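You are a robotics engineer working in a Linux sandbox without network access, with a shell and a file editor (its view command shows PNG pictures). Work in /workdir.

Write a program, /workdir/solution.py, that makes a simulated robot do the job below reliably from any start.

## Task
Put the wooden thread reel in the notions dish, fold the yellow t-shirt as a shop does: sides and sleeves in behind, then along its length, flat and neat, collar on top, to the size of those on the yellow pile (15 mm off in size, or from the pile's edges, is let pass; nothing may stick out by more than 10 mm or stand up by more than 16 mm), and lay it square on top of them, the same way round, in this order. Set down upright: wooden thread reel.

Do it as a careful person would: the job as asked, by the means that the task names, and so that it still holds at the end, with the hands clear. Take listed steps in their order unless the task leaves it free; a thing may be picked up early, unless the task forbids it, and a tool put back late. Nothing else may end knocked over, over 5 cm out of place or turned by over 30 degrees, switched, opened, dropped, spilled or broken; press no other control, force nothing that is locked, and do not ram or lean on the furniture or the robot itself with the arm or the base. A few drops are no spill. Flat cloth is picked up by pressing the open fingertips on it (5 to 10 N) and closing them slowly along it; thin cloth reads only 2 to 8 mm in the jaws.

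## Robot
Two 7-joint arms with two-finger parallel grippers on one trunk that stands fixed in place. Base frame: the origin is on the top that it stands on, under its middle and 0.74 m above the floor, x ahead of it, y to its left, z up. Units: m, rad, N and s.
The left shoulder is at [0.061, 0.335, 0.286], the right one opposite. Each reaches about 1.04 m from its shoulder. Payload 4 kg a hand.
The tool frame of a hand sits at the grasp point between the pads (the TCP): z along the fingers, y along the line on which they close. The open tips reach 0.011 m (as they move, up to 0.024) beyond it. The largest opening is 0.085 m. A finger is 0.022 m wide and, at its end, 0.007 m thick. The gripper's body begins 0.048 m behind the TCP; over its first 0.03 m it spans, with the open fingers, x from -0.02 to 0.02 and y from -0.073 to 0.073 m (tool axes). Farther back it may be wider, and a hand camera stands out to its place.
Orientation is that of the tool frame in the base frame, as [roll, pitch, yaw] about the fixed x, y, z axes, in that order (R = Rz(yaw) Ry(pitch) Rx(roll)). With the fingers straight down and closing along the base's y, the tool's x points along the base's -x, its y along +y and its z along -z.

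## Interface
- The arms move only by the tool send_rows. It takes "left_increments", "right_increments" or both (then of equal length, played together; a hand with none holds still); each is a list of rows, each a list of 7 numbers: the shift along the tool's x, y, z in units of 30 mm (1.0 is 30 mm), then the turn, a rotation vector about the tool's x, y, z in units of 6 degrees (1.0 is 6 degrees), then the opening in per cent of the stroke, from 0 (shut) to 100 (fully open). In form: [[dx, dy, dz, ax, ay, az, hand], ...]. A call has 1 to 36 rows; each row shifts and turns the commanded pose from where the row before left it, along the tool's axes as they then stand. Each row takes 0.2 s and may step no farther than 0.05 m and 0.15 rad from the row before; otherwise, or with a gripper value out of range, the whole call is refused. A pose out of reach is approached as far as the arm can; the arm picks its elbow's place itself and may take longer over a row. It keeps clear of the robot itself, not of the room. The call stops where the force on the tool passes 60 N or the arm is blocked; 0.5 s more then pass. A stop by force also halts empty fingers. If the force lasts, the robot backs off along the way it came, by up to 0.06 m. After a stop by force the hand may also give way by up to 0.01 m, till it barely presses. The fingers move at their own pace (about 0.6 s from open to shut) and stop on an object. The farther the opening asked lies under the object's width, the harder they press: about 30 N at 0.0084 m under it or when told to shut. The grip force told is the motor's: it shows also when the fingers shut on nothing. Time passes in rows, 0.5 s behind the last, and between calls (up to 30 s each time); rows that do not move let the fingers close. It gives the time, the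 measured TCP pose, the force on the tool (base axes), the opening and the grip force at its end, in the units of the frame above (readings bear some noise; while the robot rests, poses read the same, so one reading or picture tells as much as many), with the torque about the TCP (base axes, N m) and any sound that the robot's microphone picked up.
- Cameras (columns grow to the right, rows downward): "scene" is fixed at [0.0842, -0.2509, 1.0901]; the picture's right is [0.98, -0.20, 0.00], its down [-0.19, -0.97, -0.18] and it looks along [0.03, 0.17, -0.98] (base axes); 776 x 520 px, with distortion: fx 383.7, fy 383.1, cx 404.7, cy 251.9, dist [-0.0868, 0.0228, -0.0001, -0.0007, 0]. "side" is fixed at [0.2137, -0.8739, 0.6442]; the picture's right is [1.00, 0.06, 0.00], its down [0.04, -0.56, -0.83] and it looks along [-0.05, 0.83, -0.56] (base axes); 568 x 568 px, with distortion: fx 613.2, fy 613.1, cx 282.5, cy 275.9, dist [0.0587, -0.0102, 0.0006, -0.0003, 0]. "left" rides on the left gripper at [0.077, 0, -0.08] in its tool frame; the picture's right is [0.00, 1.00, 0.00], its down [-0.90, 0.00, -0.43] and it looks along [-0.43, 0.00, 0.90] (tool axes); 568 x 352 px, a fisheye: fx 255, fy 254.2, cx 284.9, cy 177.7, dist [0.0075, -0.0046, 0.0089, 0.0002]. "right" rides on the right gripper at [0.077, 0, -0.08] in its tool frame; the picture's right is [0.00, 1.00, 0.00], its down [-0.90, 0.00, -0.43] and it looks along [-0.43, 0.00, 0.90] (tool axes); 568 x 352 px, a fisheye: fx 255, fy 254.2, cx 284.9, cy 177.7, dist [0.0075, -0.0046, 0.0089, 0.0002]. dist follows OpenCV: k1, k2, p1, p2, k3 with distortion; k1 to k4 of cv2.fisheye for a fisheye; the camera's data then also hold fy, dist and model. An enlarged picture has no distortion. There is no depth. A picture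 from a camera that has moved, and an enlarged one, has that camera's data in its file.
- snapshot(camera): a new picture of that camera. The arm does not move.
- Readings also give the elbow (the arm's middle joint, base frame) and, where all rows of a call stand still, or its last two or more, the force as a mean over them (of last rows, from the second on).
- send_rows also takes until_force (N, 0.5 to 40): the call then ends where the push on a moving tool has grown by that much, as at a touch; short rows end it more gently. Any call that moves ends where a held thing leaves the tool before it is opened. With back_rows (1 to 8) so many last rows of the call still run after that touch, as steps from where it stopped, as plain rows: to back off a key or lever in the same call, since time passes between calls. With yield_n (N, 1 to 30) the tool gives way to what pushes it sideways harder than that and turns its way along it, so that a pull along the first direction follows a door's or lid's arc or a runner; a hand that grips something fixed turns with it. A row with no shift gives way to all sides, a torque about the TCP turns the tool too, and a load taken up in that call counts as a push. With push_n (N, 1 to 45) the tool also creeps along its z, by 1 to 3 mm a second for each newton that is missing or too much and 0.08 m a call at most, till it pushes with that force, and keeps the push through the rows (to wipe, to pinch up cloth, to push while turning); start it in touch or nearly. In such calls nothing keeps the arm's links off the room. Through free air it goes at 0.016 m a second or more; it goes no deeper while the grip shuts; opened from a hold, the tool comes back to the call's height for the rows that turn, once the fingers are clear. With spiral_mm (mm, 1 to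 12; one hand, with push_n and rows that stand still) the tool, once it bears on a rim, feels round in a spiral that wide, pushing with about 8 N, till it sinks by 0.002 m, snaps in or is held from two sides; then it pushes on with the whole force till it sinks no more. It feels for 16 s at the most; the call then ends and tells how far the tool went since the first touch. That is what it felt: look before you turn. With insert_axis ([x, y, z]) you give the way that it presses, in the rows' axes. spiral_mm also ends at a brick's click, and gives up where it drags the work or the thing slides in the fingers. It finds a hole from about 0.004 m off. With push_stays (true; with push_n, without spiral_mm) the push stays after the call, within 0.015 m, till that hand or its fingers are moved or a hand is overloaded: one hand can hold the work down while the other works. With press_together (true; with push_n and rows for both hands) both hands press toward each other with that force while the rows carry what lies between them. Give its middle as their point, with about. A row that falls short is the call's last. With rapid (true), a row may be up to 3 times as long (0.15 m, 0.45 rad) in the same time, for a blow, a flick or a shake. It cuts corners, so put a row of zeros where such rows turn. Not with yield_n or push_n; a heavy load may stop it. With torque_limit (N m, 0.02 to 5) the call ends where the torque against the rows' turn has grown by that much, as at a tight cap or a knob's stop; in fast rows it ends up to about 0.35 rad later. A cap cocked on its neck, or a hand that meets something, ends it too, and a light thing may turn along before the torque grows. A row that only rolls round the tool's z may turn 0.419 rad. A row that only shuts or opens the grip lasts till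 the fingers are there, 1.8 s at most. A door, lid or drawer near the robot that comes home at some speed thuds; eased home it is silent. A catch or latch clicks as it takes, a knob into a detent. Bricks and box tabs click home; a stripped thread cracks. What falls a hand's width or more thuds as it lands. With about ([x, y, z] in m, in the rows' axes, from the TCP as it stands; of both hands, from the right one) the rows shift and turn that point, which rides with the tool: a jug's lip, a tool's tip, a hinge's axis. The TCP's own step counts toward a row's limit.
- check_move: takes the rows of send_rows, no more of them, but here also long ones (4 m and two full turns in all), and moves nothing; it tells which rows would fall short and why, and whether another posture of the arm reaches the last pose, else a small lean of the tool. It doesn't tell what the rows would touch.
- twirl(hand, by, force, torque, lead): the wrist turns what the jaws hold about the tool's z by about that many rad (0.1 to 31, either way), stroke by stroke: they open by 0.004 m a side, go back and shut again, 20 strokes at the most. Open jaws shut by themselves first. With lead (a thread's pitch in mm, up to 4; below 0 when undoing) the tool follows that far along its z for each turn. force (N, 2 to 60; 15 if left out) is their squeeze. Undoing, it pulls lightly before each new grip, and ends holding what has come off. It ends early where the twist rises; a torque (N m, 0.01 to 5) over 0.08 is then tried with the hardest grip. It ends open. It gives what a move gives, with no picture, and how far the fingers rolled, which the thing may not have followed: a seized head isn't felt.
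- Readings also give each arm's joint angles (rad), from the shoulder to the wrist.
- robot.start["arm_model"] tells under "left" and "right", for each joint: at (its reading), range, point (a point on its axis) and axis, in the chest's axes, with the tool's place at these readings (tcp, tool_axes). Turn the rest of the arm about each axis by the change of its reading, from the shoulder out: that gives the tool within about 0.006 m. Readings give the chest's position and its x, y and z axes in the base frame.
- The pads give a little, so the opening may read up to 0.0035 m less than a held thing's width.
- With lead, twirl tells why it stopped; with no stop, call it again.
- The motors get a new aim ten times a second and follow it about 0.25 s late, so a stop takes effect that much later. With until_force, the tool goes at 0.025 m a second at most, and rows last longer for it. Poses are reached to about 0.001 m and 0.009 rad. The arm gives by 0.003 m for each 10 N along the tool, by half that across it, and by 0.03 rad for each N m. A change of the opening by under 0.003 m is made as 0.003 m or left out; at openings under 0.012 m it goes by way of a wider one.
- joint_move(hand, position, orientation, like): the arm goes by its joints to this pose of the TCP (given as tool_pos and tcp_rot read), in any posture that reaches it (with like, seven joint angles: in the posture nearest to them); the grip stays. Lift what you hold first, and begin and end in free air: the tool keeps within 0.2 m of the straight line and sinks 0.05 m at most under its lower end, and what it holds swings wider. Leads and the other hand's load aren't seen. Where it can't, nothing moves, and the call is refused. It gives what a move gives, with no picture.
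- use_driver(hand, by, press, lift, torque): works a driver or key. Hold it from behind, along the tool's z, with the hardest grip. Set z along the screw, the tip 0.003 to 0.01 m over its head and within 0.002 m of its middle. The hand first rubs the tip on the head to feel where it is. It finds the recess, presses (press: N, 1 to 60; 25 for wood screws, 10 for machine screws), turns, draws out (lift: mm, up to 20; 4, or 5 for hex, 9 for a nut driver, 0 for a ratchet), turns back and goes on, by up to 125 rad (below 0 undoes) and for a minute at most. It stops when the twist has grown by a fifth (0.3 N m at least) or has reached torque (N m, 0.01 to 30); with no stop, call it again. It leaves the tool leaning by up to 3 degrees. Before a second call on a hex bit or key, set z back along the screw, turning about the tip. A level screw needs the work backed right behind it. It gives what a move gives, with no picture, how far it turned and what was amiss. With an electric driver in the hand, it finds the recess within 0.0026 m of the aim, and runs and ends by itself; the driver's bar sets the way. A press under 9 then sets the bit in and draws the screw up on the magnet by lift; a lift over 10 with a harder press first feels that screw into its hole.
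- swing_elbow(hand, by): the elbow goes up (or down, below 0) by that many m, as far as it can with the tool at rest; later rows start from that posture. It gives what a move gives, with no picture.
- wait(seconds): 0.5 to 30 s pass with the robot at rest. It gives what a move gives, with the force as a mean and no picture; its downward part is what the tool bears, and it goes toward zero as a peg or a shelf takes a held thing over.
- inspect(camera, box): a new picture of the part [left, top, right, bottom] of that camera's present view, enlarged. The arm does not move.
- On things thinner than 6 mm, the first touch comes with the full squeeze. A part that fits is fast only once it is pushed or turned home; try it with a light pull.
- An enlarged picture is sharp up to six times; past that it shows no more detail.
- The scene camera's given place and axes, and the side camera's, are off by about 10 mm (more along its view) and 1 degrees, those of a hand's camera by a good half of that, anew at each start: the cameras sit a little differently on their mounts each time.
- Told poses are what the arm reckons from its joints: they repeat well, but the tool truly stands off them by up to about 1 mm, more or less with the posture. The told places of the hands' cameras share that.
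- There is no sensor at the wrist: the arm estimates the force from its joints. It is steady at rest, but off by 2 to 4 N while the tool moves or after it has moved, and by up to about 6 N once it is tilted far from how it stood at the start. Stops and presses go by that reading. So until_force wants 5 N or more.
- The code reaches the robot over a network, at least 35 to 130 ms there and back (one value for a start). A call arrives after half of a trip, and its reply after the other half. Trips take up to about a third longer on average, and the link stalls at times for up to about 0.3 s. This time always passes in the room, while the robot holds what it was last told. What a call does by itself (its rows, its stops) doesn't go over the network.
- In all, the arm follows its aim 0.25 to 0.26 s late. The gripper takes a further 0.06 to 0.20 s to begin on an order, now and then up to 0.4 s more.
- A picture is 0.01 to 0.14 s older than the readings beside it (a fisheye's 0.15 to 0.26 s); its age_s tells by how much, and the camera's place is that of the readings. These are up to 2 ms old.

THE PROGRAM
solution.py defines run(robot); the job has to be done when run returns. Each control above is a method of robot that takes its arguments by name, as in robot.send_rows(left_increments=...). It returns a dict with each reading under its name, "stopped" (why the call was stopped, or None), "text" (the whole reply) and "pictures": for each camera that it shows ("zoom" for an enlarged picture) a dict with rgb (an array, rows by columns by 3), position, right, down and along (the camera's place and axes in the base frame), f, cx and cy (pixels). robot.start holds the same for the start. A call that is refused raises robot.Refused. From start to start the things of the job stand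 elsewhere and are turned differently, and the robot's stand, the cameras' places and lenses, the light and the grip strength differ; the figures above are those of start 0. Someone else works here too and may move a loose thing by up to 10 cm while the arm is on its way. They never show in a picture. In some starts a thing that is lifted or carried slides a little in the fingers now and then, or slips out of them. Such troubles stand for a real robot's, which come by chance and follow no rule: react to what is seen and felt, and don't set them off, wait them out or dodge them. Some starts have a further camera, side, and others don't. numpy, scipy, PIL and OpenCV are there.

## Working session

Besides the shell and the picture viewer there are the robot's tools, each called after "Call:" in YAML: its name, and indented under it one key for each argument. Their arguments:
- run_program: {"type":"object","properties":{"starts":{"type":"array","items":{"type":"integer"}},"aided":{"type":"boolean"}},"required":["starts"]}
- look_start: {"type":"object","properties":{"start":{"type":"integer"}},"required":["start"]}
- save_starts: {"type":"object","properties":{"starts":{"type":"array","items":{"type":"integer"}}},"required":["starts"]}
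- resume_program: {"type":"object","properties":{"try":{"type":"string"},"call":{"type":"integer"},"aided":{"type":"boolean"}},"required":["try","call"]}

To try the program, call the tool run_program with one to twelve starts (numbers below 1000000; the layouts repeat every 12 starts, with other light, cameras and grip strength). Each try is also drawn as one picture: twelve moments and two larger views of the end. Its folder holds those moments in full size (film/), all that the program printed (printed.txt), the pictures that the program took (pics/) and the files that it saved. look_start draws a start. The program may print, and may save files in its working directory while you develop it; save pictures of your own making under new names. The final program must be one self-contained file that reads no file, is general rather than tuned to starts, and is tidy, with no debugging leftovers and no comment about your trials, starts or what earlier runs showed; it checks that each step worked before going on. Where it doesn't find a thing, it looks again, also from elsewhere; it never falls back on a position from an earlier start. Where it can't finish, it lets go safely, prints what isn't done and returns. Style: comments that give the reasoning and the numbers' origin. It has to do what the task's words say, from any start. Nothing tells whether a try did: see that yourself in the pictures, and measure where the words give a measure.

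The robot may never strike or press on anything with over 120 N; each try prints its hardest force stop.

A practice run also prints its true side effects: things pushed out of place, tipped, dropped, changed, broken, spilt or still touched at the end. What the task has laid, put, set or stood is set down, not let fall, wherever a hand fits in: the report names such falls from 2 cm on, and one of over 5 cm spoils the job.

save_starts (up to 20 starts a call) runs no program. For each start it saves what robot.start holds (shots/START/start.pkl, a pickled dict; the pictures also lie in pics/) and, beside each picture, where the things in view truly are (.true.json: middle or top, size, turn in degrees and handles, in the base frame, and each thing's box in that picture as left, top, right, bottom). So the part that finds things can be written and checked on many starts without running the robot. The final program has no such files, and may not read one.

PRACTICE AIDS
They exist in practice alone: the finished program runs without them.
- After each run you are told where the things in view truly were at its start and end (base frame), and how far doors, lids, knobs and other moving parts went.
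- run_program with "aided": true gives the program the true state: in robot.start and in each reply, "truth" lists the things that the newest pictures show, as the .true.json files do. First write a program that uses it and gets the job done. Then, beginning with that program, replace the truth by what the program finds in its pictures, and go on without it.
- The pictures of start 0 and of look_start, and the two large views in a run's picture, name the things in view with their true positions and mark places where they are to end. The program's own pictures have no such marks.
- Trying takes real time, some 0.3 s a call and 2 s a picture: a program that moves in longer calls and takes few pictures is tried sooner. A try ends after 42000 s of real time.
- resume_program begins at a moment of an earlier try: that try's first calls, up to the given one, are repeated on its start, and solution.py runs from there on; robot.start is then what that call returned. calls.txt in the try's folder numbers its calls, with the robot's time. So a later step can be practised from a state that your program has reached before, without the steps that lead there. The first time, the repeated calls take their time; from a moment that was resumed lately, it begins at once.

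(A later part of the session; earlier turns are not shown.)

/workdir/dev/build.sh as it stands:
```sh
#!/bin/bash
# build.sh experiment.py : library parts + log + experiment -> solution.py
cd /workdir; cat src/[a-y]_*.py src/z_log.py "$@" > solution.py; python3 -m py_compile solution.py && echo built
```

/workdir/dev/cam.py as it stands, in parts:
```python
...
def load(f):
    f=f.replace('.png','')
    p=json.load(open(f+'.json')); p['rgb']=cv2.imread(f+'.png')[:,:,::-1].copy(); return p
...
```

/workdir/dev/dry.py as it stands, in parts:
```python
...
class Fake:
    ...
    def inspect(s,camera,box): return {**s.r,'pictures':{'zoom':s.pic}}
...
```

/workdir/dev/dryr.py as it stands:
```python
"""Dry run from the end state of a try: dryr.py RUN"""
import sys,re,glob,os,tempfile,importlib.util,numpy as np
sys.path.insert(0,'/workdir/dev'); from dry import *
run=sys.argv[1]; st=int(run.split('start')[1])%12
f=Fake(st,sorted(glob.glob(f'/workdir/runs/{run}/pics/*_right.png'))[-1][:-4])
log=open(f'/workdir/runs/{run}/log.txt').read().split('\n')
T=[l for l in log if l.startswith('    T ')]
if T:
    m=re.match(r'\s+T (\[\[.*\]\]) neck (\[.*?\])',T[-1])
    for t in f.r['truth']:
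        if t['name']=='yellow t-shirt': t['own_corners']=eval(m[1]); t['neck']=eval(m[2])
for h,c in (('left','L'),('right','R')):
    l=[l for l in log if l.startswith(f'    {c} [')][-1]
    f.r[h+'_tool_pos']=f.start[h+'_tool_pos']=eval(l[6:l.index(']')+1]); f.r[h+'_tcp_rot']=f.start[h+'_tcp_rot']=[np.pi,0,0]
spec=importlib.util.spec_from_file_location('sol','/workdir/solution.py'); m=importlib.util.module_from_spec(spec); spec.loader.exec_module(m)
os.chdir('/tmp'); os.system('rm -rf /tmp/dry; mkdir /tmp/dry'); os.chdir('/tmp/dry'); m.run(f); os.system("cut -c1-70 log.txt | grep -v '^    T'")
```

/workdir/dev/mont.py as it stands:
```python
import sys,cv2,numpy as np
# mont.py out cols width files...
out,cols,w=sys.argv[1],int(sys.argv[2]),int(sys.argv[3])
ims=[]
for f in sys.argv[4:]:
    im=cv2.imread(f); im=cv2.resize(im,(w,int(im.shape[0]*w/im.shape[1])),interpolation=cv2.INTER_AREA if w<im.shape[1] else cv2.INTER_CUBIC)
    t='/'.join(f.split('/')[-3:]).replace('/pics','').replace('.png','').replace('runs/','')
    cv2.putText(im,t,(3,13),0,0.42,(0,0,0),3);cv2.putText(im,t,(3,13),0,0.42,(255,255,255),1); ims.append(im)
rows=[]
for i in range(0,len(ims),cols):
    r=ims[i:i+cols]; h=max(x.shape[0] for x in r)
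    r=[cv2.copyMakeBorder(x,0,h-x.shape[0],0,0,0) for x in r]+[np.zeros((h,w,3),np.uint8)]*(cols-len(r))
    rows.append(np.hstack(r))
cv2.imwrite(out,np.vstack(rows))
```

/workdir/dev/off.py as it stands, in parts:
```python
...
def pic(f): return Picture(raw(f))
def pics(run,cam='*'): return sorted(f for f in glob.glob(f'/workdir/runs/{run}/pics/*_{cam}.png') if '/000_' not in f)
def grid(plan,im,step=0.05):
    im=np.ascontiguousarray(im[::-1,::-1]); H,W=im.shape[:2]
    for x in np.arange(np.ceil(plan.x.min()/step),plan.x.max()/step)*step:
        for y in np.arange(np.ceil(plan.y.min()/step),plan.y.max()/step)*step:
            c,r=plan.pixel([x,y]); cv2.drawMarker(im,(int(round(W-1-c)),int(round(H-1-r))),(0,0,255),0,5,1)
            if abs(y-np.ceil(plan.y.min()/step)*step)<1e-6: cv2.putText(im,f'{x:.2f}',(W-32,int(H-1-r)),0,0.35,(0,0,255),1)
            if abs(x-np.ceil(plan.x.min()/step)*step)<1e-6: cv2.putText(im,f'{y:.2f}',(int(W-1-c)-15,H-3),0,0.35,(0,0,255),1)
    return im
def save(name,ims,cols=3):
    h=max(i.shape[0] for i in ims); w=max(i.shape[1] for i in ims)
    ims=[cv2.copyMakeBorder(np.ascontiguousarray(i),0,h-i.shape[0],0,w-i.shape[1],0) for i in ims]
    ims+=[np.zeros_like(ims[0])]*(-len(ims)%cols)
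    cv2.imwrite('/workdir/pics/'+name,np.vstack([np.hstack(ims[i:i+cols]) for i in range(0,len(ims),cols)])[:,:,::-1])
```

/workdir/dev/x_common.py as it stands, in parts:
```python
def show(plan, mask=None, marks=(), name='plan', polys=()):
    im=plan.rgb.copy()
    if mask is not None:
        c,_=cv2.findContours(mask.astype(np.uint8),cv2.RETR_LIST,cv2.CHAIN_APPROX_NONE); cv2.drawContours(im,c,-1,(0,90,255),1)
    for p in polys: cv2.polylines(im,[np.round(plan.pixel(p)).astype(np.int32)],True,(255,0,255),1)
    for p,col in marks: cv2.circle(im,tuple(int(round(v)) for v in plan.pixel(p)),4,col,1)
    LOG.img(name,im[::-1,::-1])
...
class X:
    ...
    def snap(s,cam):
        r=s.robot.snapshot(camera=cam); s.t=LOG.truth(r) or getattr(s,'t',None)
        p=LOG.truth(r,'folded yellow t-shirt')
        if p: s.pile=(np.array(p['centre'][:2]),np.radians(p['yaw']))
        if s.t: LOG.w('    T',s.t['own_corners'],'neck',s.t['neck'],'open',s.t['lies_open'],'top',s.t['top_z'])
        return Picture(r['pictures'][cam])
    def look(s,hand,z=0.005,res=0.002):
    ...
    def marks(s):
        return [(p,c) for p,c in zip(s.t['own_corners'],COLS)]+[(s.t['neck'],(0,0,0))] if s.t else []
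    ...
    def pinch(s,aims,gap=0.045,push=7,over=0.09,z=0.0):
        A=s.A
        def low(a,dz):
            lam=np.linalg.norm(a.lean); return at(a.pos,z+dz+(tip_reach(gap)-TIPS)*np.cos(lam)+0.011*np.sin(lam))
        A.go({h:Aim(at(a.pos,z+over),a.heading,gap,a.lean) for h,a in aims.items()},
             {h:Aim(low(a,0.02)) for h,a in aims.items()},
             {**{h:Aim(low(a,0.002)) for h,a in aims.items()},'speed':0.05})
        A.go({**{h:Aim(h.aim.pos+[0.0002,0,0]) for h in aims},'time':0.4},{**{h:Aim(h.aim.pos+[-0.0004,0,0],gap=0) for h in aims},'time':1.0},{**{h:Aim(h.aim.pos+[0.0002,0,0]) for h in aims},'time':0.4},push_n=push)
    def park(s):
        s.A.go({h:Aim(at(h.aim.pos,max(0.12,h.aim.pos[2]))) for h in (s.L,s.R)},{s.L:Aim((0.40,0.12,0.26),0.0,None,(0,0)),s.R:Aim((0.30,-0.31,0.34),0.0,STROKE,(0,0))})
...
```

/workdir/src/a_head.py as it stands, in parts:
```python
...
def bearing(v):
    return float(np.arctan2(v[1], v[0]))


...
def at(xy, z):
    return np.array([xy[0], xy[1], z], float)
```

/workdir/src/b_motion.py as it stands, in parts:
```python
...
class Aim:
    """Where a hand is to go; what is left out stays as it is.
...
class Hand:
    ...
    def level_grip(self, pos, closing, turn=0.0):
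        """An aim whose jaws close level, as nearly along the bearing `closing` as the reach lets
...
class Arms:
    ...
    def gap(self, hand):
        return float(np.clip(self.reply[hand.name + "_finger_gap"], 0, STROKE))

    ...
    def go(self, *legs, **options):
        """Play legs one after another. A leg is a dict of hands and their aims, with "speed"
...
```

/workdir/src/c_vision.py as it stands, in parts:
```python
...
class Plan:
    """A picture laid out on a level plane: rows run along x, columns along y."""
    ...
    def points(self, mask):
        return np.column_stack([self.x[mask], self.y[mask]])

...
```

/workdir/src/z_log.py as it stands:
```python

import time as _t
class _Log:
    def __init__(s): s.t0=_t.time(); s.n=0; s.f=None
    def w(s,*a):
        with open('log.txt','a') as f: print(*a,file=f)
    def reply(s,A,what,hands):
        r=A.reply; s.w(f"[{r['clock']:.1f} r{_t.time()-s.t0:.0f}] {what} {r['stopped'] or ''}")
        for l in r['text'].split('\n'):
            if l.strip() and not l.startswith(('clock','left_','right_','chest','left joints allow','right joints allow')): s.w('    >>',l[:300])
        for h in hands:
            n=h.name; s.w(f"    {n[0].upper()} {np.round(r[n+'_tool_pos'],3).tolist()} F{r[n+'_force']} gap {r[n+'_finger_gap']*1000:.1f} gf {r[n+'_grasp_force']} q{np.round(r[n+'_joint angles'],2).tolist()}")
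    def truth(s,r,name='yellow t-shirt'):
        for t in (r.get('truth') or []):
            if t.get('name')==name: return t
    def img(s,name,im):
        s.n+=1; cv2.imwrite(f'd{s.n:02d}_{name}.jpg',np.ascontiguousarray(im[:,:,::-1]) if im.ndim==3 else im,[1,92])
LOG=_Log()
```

View /workdir/pics/a.png

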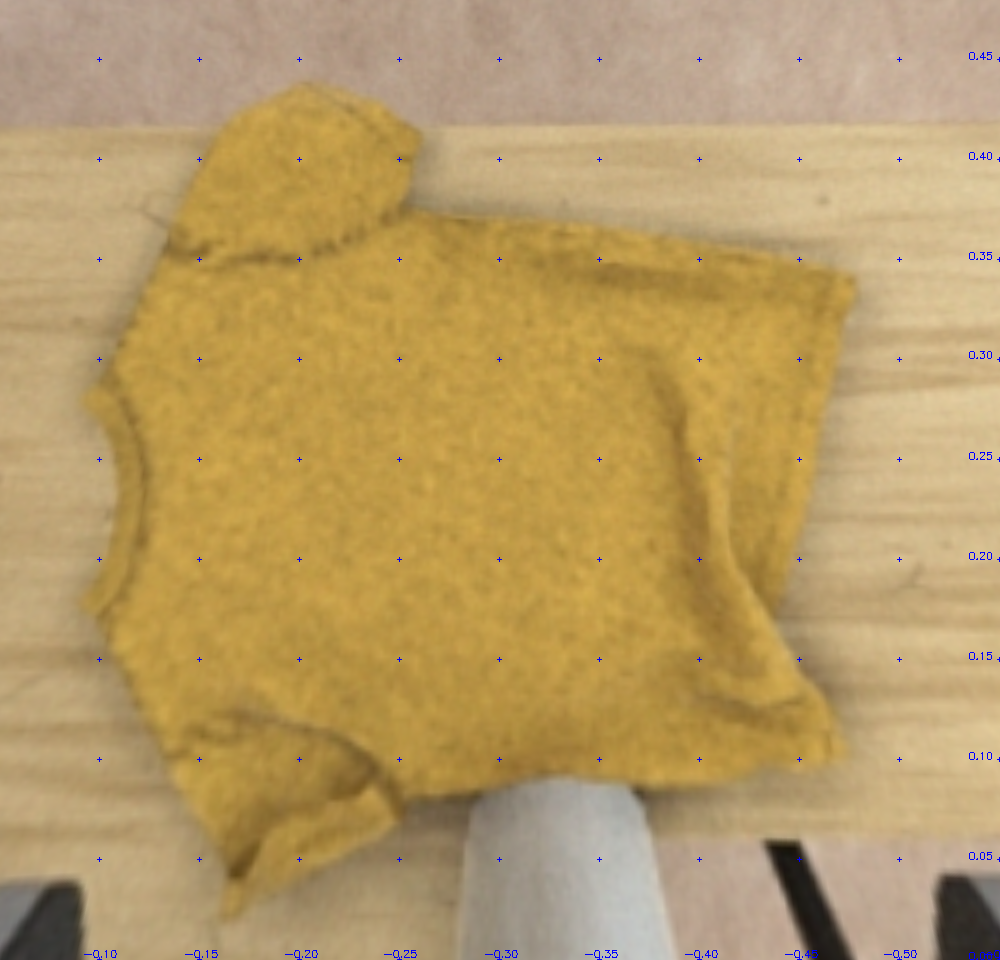

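View /workdir/pics/b.png

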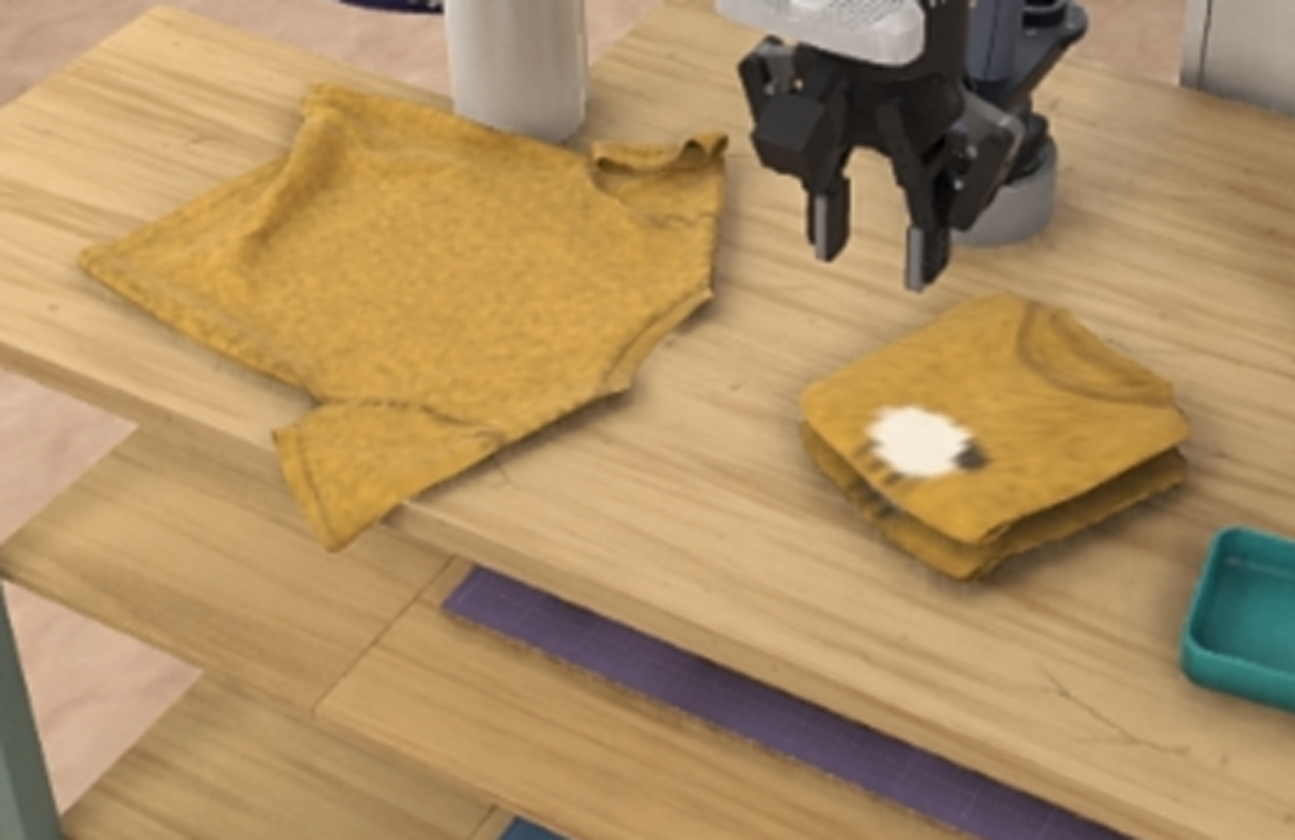

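```bash
cd /workdir
python3 - <<'E'
import pickle
s=pickle.load(open('/workdir/shots/0/start.pkl','rb'))
print([j['range'] for j in s['arm_model']['left']['joints']] if 'joints' in s['arm_model']['left'] else s['arm_model']['left'])
E
cat > dev/e6.py <<'E'

def edge_at(plan,m,p,n,w=0.008):
    P=plan.points(m); t=np.array([-n[1],n[0]]); Q=P[np.abs((P-p)@t)<w]; return p+n*((Q-p)@n).max()
def views(x,name):
    plan,m=x.look(x.R,0.008,0.001); show(plan,m,x.marks(),name); x.robot.inspect(camera='side',box=[60,200,400,540]); return plan,m
def fold(x,grips,n,ends,shift,gap=0.04,zend=0.014):
    # grips {hand:(inner finger place, root length)}, ends {hand: where the inner finger's place lies flat after the drag}
    A=x.A
    aims={h:h.level_grip(at(p+n*gap/2,0),bearing(n)) for h,(p,l) in grips.items()}
    x.pinch(aims,gap); LOG.w('gaps',[A.gap(h) for h in grips])
    legs=[{h:Aim(at(h.aim.pos,0.015)) for h in grips},{**{h:Aim(at(ends[h],0.015)) for h in grips},'speed':0.12}]
    for th in np.radians([30,60,90,120,150,180]):
        legs.append({**{h:Aim(at(ends[h]+n*l*(np.cos(th)-1),zend+0.75*l*np.sin(th))) for h,(p,l) in grips.items()},'speed':0.12})
    A.go(*legs)
    x.robot.inspect(camera='side',box=[60,200,400,540])
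    for h in grips: x.snap(h.name)
    A.go({**{h:Aim(h.aim.pos-at(n*0.004,0),gap=0.025) for h in grips},'time':0.6},{**{h:Aim(h.aim.pos-at(n*0.035,0)) for h in grips},'speed':0.08},{h:Aim(h.aim.pos-at(n*0.035,-0.06)) for h in grips})
def run(robot):
    x=X(robot); A,L,R=x.A,x.L,x.R
    n=np.array([1.0,0])
    A.go({L:Aim((0.40,-0.15,0.12),-np.pi/2),R:Aim((0.33,-0.46,0.14),-np.pi/2)})
    fold(x,{L:(np.array([0.368,-0.215]),0.141-0.09-0.005),R:(np.array([0.316,-0.455]),0.115-0.09-0.005)},n,{L:np.array([0.30+0.141,-0.213]),R:np.array([0.30+0.115,-0.468])},0)
    x.park(); plan,m=views(x,'far')
    print(x.t)
E
dev/build.sh dev/x_common.py dev/e6.py; python3 dev/dryr.py 007_start9 | cut -c1-200; tail -2 runs/007_start9/calls.txt
```

```text
{'at': [0.22078, 0.61785, -0.47124, 1.19677, 0.27035, 1.38684, 2.47627], 'range': [[-3.05433, 3.05433], [-2.19911, 2.19911], [-3.05433, 3.05433], [0.03491, 2.53073], [-3.05433, 3.05433], [-2.04204, 2.04204], [-3.05433, 3.05433]], 'point': [[0.06, 0.33, -0.1283], [0.0612, 0.3352, 0.0], [0.1815, 0.3148, 0.1715], [0.2969, 0.2831, 0.3447], [0.4546, 0.1516, 0.3083], [0.5364, 0.0872, 0.2889], [0.5363, 0.087, 0.1215]], 'axis': [[0.0, 0.0, -1.0], [0.2189, 0.9757, 0.0], [0.5652, -0.1268, 0.8151], [0.5561, 0.7884, -0.2629], [0.7737, -0.6066, -0.1827], [0.617, 0.787, -0.0003], [-0.0001, -0.0003, -1.0]], 'slides': [False, False, False, False, False, False, False], 'tcp': [0.5363, 0.087, -0.0206], 'tool_axes': [[-1.0, -0.0005, 0.0001], [-0.0005, 1.0, -0.0003], [-0.0001, -0.0003, -1.0]]}
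built
[3.4 r0] go 14 rows {} arrived=True 
    L [0.4, -0.15, 0.143] F[0.0, 0.0, 0.0] gap 85.0 gf 0.1 q[0.36, 0.6
    R [0.33, -0.46, 0.163] F[0.0, 0.0, 0.0] gap 85.0 gf 0.0 q[0.8, 0.4
[5.2 r0] go 6 rows {} arrived=True 
    L [0.388, -0.215, 0.025] F[0.0, 0.0, 0.0] gap 40.0 gf 0.1 q[0.36, 
    R [0.336, -0.455, 0.025] F[0.0, 0.0, 0.0] gap 40.0 gf 0.0 q[0.8, 0
[7.6 r0] go 9 rows {'push_n': 7} arrived=True 
    L [0.388, -0.215, 0.025] F[0.0, 0.0, 0.0] gap 4.0 gf 0.1 q[0.36, 0
    R [0.336, -0.455, 0.025] F[0.0, 0.0, 0.0] gap 4.0 gf 0.0 q[0.8, 0.
gaps [0.004, 0.004]
[10.4 r0] go 11 rows {} arrived=True 
    L [0.349, -0.213, 0.038] F[0.0, 0.0, 0.0] gap 4.0 gf 0.1 q[0.36, 0
    R [0.375, -0.468, 0.038] F[0.0, 0.0, 0.0] gap 4.0 gf 0.0 q[0.8, 0.
[12.4 r0] go 7 rows {} arrived=True 
    L [0.314, -0.213, 0.098] F[0.0, 0.0, 0.0] gap 25.0 gf 0.1 q[0.36, 
    R [0.34, -0.468, 0.097] F[0.0, 0.0, 0.0] gap 25.0 gf 0.0 q[0.8, 0.
[17.0 r0] go 20 rows {} arrived=True 
    L [0.4, 0.12, 0.284] F[0.0, 0.0, 0.0] gap 25.0 gf 0.1 q[0.36, 0.64
    R [0.3, -0.31, 0.364] F[0.0, 0.0, 0.0] gap 85.0 gf 0.0 q[0.8, 0.43
{'name': 'yellow t-shirt', 'centre': [0.271, -0.165, 0.029], 'corners': [[0.18, -0.164, 0.017], [0.291, -0.264, 0.003], [0.389, -0.16, 0.005], [0.259, -0.081, 0.009]], 'top_z': 0.093, 'own_corners': [
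46 130.8 s snapshot
47 130.8 s snapshot
```

Call:
resume_program:
  try: "007_start9"
  call: 47
  aided: true

```text
start 9: the program ran to its end; ended at 151 s after 11 calls; force stops 0; side effects: none; picture: runs/008_start9/film.png
truly, at the start (base frame, m): wooden thread reel middle [0.174, 0.385, 0.025], turned 64.0 degrees; notions dish top [0.284, 0.309, 0.004], turned 98.0 degrees; yellow t-shirt middle [0.271, -0.165, 0.029], its own corners (two of the hem, then the upper outer ends) [[0.334, -0.159, 0.002], [0.297, -0.215, 0.002], [0.254, -0.25, 0.004], [0.255, -0.133, 0.001]], the middle of its top edge [0.246, -0.222, 0.027], 21% lying open; folded yellow t-shirt middle [0.214, 0.108, 0.03], turned 67.0 degrees; folded yellow t-shirt middle [0.227, 0.113, 0.01], turned 64.0 degrees
truly, at the end (base frame, m): wooden thread reel middle [0.174, 0.385, 0.025], turned 64.0 degrees; notions dish top [0.284, 0.309, 0.004], turned 98.0 degrees; yellow t-shirt middle [0.281, -0.29, 0.007], its own corners (two of the hem, then the upper outer ends) [[0.336, -0.48, 0.026], [0.182, -0.488, 0.01], [0.115, -0.197, 0.027], [0.387, -0.194, 0.021]], the middle of its top edge [0.288, -0.121, 0.002], 68% lying open; folded yellow t-shirt middle [0.214, 0.108, 0.03], turned 67.0 degrees; folded yellow t-shirt middle [0.227, 0.113, 0.01], turned 64.0 degrees; notions dish middle [0.284, 0.309, 0.014], turned 98.0 degrees
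truly, parts that move: dress form torso turns from 0 (shut) to 360 (open) degrees: -0 at the start, -0 to -0 on the way, -0 at the end
{'name': 'yellow t-shirt', 'centre': [0.281, -0.29, 0.007], 'corners': [[0.104, -0.197, 0.024], [0.182, -0.488, 0.01], [0.385, -0.472, 0.002], [0.37, -0.122, 0.005]], 'top_z': 0.033, 'own_corners': [[0.336, -0.48, 0.026], [0.182, -0.488, 0.01], [0.115, -0.197, 0.027], [0.387, -0.194, 0.021]], 'lies_open': 0.68, 'neck': [0.288, -0.121, 0.002]}
```

```bash
cd /workdir; r=runs/008_start9; cut -c1-150 $r/log.txt | grep -v '^    T'; ls $r/pics/*.png; python3 dev/mont.py pics/a.png 3 620 $r/d*.jpg $(ls $r/pics/*.png | tail -5)
```

```text
[134.9 r165] go 14 rows {} arrived=True 
    L [0.401, -0.149, 0.144] F[-2.4, -0.4, -0.4] gap 40.0 gf 0.0 q[0.77, 0.83, -0.38, 1.18, 0.3, 1.19, 0.42]
    R [0.331, -0.459, 0.164] F[-0.3, -0.3, -0.5] gap 85.2 gf 0.1 q[-0.15, 0.2, 0.35, 2.18, -0.1, 0.78, -1.0]
[137.4 r178] go 6 rows {} arrived=True 
    L [0.39, -0.214, 0.026] F[-1.7, 1.2, 0.3] gap 40.0 gf 0.0 q[0.88, 1.08, -0.33, 1.04, 0.33, 1.06, 0.36]
    R [0.338, -0.454, 0.025] F[-0.4, -0.1, 2.1] gap 40.0 gf 0.3 q[-0.31, 0.57, 0.16, 2.33, -0.34, 0.26, -0.8]
[140.8 r208] go 9 rows {'push_n': 7} arrived=True 
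    L [0.39, -0.217, 0.026] F[-2.5, -0.5, 7.0] gap 3.2 gf 40.9 q[0.89, 1.08, -0.33, 1.05, 0.33, 1.05, 0.36]
    R [0.338, -0.455, 0.026] F[-0.9, 1.7, 6.0] gap 3.2 gf 25.7 q[-0.3, 0.57, 0.16, 2.32, -0.34, 0.27, -0.8]
gaps [0.0032, 0.0032]
[144.3 r243] go 11 rows {} arrived=True 
    L [0.349, -0.212, 0.033] F[-0.6, -0.1, 0.5] gap 3.2 gf 40.5 q[0.93, 1.03, -0.32, 1.14, 0.32, 1.03, 0.29]
    R [0.375, -0.468, 0.037] F[-0.3, 1.5, 0.8] gap 3.2 gf 25.1 q[-0.26, 0.58, 0.22, 2.2, -0.32, 0.39, -0.83]
[146.4 r261] go 7 rows {} arrived=True 
    L [0.314, -0.21, 0.093] F[-0.9, -0.5, -1.3] gap 25.2 gf 0.0 q[0.96, 0.91, -0.34, 1.2, 0.3, 1.09, 0.25]
    R [0.34, -0.468, 0.097] F[-0.2, -0.4, -0.7] gap 24.8 gf 0.1 q[-0.22, 0.37, 0.32, 2.25, -0.23, 0.54, -0.86]
[151.2 r267] go 20 rows {} arrived=True 
    L [0.4, 0.121, 0.284] F[-0.3, 1.3, -0.4] gap 25.2 gf 0.0 q[0.55, 0.24, 0.01, 1.66, -0.0, 1.24, -0.54]
    R [0.299, -0.31, 0.363] F[-0.3, 1.0, 0.2] gap 84.8 gf 0.1 q[0.18, -0.18, 0.07, 1.84, 0.02, 1.48, -0.11]
runs/008_start9/pics/067_side.png
runs/008_start9/pics/073_zoom.png
runs/008_start9/pics/074_left.png
runs/008_start9/pics/075_right.png
runs/008_start9/pics/079_right.png
runs/008_start9/pics/080_zoom.png
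```

View /workdir/pics/a.png

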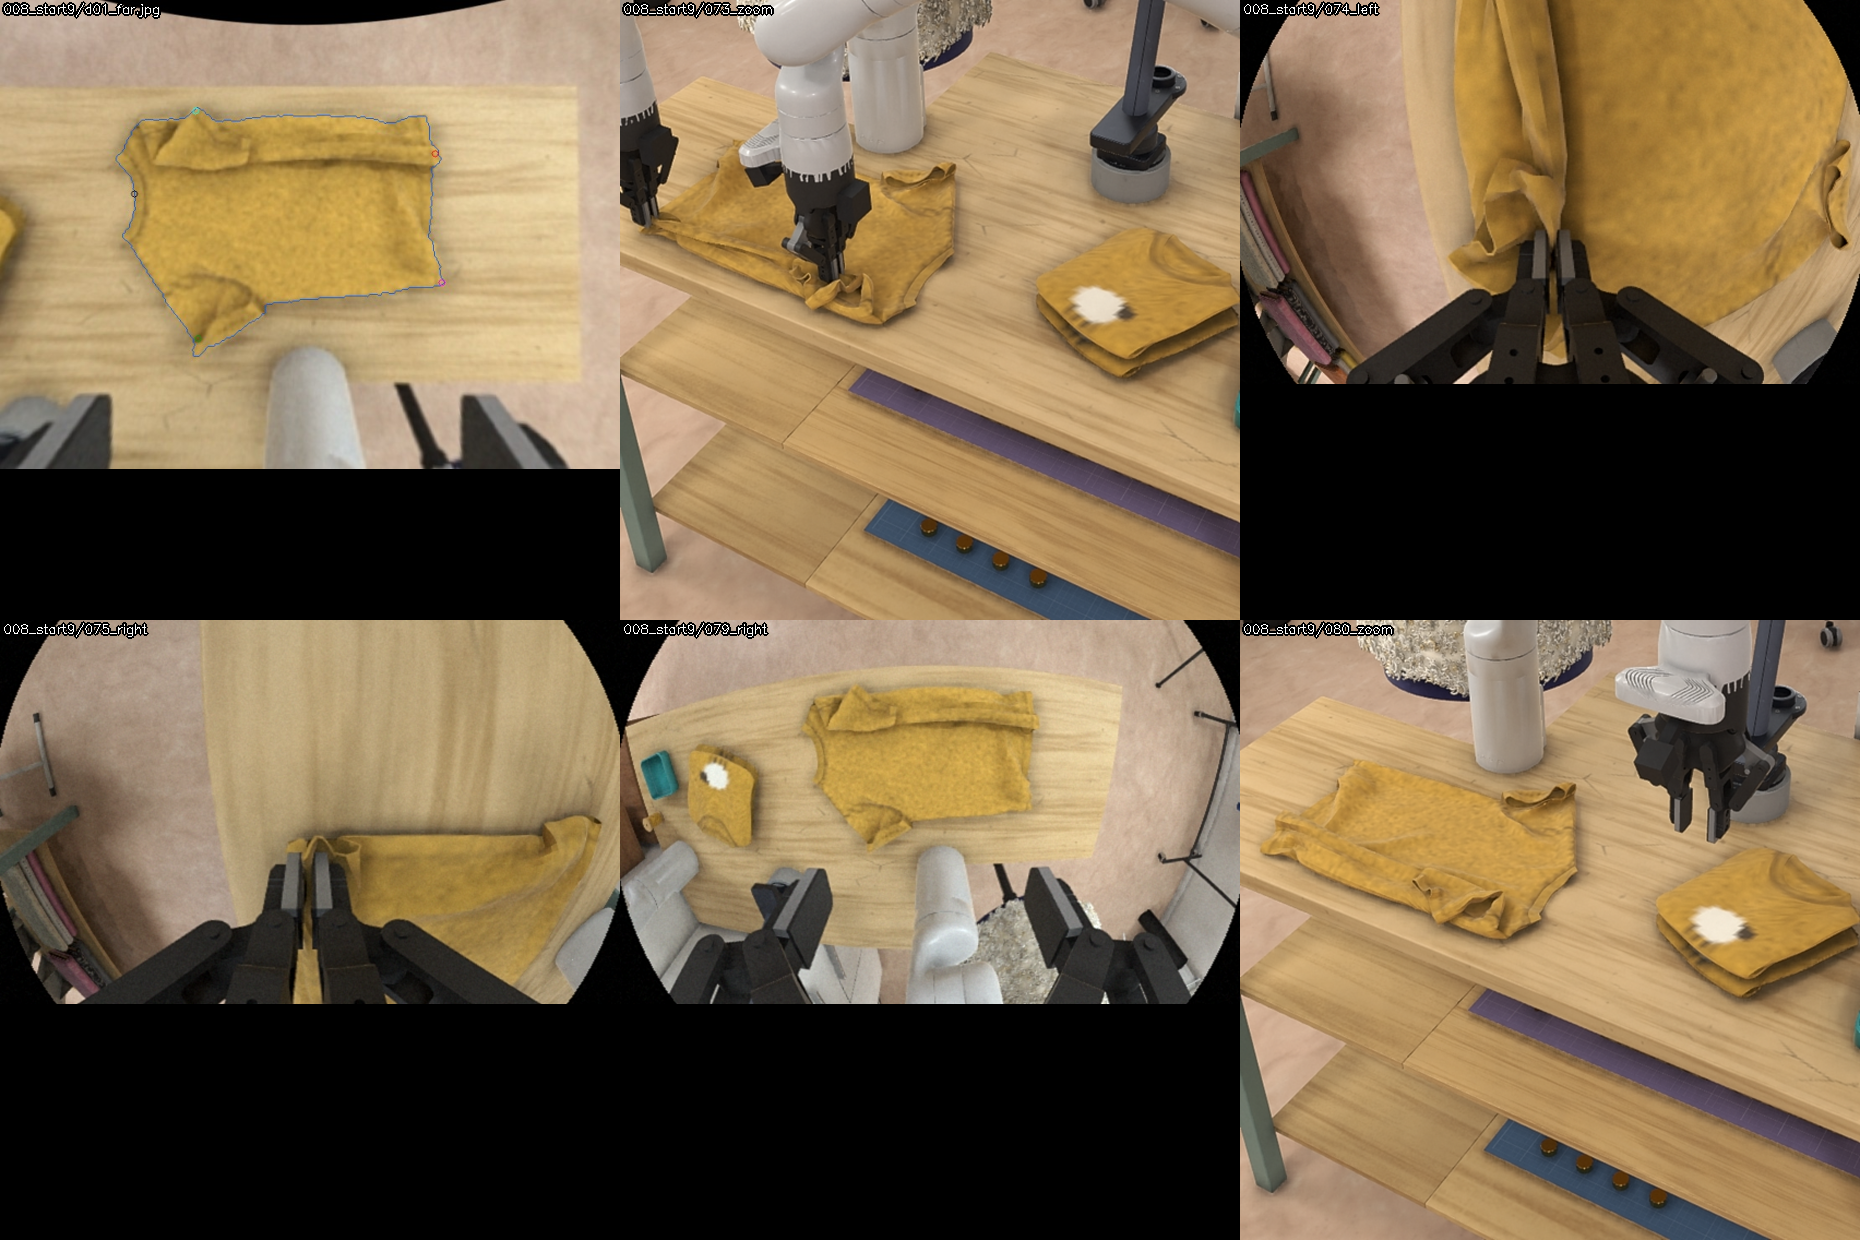

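```bash
cd /workdir; cat > dev/top.py <<'E'
# top.py run [index of right/left pic] [x0 y0 x1 y1] [z]
exec(open('/workdir/dev/off.py').read())
run=sys.argv[1]; f=sys.argv[2] if len(sys.argv)>2 else '-1'
f=pics(run,'right')[int(f)] if f.lstrip('-').isdigit() else f'/workdir/runs/{run}/pics/{f}.png'
b=[float(v) for v in sys.argv[3:7]] or [0.04,-0.54,0.44,-0.06]; z=float(sys.argv[7]) if len(sys.argv)>7 else 0.008
pl=Plan(pic(f),b[:2],b[2:],z,0.0006)
save('a.png',[grid(pl,pl.rgb)],1)
E
python3 dev/top.py 008_start9; tail -1 runs/008_start9/calls.txt
```

```text
58 151.4 s inspect
```

View /workdir/pics/a.png

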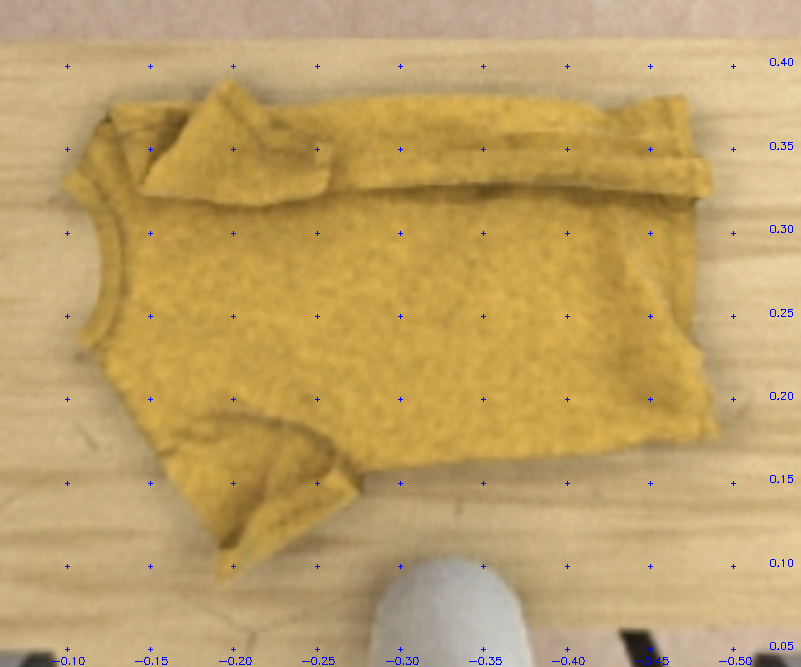

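```bash
cd /workdir; python3 - <<'E'
s=open('dev/e6.py').read()
s=s[:s.index('def run(robot)')]
open('dev/x_fold.py','w').write(s)
E
cat > dev/e7.py <<'E'
def run(robot):
    x=X(robot); A,L,R=x.A,x.L,x.R
    n=np.array([-1.0,0])
    A.go({L:Aim((0.16,-0.18,0.12),-np.pi/2),R:Aim((0.22,-0.46,0.14),-np.pi/2)})
    fold(x,{L:(np.array([0.136,-0.225]),0.205-0.136-0.005),R:(np.array([0.194,-0.468]),0.027-0.005)},n,{L:np.array([0.126,-0.225]),R:np.array([0.168,-0.470])},0,gap=0.035)
    x.park(); plan,m=views(x,'near')
    P=plan.points(m); H=P[P[:,1]<-0.40]; cx=(np.percentile(H[:,0],1)+np.percentile(H[:,0],99))/2
    n=np.array([0,-1.0]); e=edge_at(plan,m,np.array([cx,-0.3]),n); top=P[:,1].max(); bite=0.022; gap=0.036
    p=e-n*bite; LOG.w('hem',e,top)
    a=R.level_grip(at(p+n*gap/2,0),bearing(n)); x.pinch({R:a},gap)
    end=np.array([cx,top-0.02-bite]); mid=(p+end)/2; r=(end[1]-p[1])/2
    A.go(*[{R:Aim(at(mid+n*r*np.cos(t),0.012+0.012*t/np.pi+0.55*r*np.sin(t))),'speed':0.15} for t in np.radians([15,40,65,90])])
    robot.inspect(camera='side',box=[60,200,400,540])
    A.go(*[{R:Aim(at(mid+n*r*np.cos(t),0.012+0.012*t/np.pi+0.55*r*np.sin(t))),'speed':0.15} for t in np.radians([115,140,165,180])])
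    robot.inspect(camera='side',box=[60,200,400,540])
    A.go({R:Aim(R.aim.pos-at(n*0.004,0),gap=0.025),'time':0.6},{R:Aim(R.aim.pos-at(n*0.035,0)),'speed':0.08},{R:Aim(R.aim.pos-at(n*0.035,-0.06))})
    x.park(); plan,m=views(x,'hem')
    print(x.t)
E
dev/build.sh dev/x_common.py dev/x_fold.py dev/e7.py; sed -i "s/grep -v '^    T'/grep -c . /" dev/dryr.py; python3 dev/dryr.py 008_start9 | cut -c1-100
cat > dev/see.sh <<'E'
#!/bin/bash
# see.sh [run] [cols] [width] [glob of pics]: log and pictures of the newest (or given) run
cd /workdir; r=runs/${1:-$(ls runs | tail -1)}; [ "$1" = "-" ] && r=runs/$(ls runs | tail -1)
grep -v '^    [TLR] ' $r/log.txt | cut -c1-130; tail -1 $r/calls.txt
python3 dev/mont.py pics/a.png ${2:-3} ${3:-560} $(ls $r/d*.jpg) $(ls $r/pics/*_${4:-zoom}.png)
E
chmod +x dev/see.sh
```

```text
built
37
{'name': 'yellow t-shirt', 'centre': [0.271, -0.165, 0.029], 'corners': [[0.18, -0.164, 0.017], [0.2
```

Call:
resume_program:
  try: "008_start9"
  call: 58
  aided: true

```text
start 9: the program ran to its end; ended at 185 s after 21 calls; force stops 0; side effects: none; picture: runs/009_start9/film.png
truly, at the start (base frame, m): wooden thread reel middle [0.174, 0.385, 0.025], turned 64.0 degrees; notions dish top [0.284, 0.309, 0.004], turned 98.0 degrees; yellow t-shirt middle [0.271, -0.165, 0.029], its own corners (two of the hem, then the upper outer ends) [[0.334, -0.159, 0.002], [0.297, -0.215, 0.002], [0.254, -0.25, 0.004], [0.255, -0.133, 0.001]], the middle of its top edge [0.246, -0.222, 0.027], 21% lying open; folded yellow t-shirt middle [0.214, 0.108, 0.03], turned 67.0 degrees; folded yellow t-shirt middle [0.227, 0.113, 0.01], turned 64.0 degrees
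truly, at the end (base frame, m): wooden thread reel middle [0.174, 0.385, 0.025], turned 64.0 degrees; notions dish top [0.284, 0.309, 0.004], turned 98.0 degrees; yellow t-shirt middle [0.275, -0.233, 0.012], its own corners (two of the hem, then the upper outer ends) [[0.261, -0.24, 0.01], [0.265, -0.225, 0.014], [0.08, -0.222, 0.014], [0.391, -0.201, 0.021]], the middle of its top edge [0.289, -0.126, 0.002], 42% lying open; folded yellow t-shirt middle [0.214, 0.108, 0.03], turned 67.0 degrees; folded yellow t-shirt middle [0.227, 0.113, 0.01], turned 64.0 degrees; notions dish middle [0.284, 0.309, 0.014], turned 98.0 degrees
truly, parts that move: dress form torso turns from 0 (shut) to 360 (open) degrees: -0 at the start, -0 to -0 on the way, -0 at the end
{'name': 'yellow t-shirt', 'centre': [0.275, -0.233, 0.012], 'corners': [[0.078, -0.224, 0.006], [0.266, -0.348, 0.036], [0.376, -0.298, 0.015], [0.337, -0.108, 0.011]], 'top_z': 0.059, 'own_corners': [[0.261, -0.24, 0.01], [0.265, -0.225, 0.014], [0.08, -0.222, 0.014], [0.391, -0.201, 0.021]], 'lies_open': 0.42, 'neck': [0.289, -0.126, 0.002]}
```

```bash
/workdir/dev/see.sh - 4 480
```

```text
[156.7 r126] go 20 rows {} arrived=True 
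[157.9 r127] go 8 rows {} arrived=False 
    >> left hand out of reach, approached as far as the arm can: row 3 (row 3: the arm would meet the other arm; short by 0.016 m 
[160.5 r129] go 9 rows {'push_n': 7} arrived=False 
gaps [0.0, 0.0]
[161.8 r135] go 16 rows {} arrived=False 
    >> left hand out of reach, approached as far as the arm can: row 4 (row 4: the arm would meet the robot's body; short by 0.013
[164.7 r150] go 7 rows {} arrived=True 
[169.7 r154] go 22 rows {} arrived=True 
hem [ 0.2745 -0.476 ] -0.09799999999999942
[172.6 r160] go 11 rows {} arrived=True 
[175.9 r187] go 9 rows {'push_n': 7} arrived=True 
[178.3 r207] go 9 rows {} arrived=True 
[180.5 r224] go 8 rows {} arrived=True 
[182.5 r237] go 7 rows {} arrived=True 
[184.6 r239] go 8 rows {} arrived=True 
79 184.8 s inspect
```

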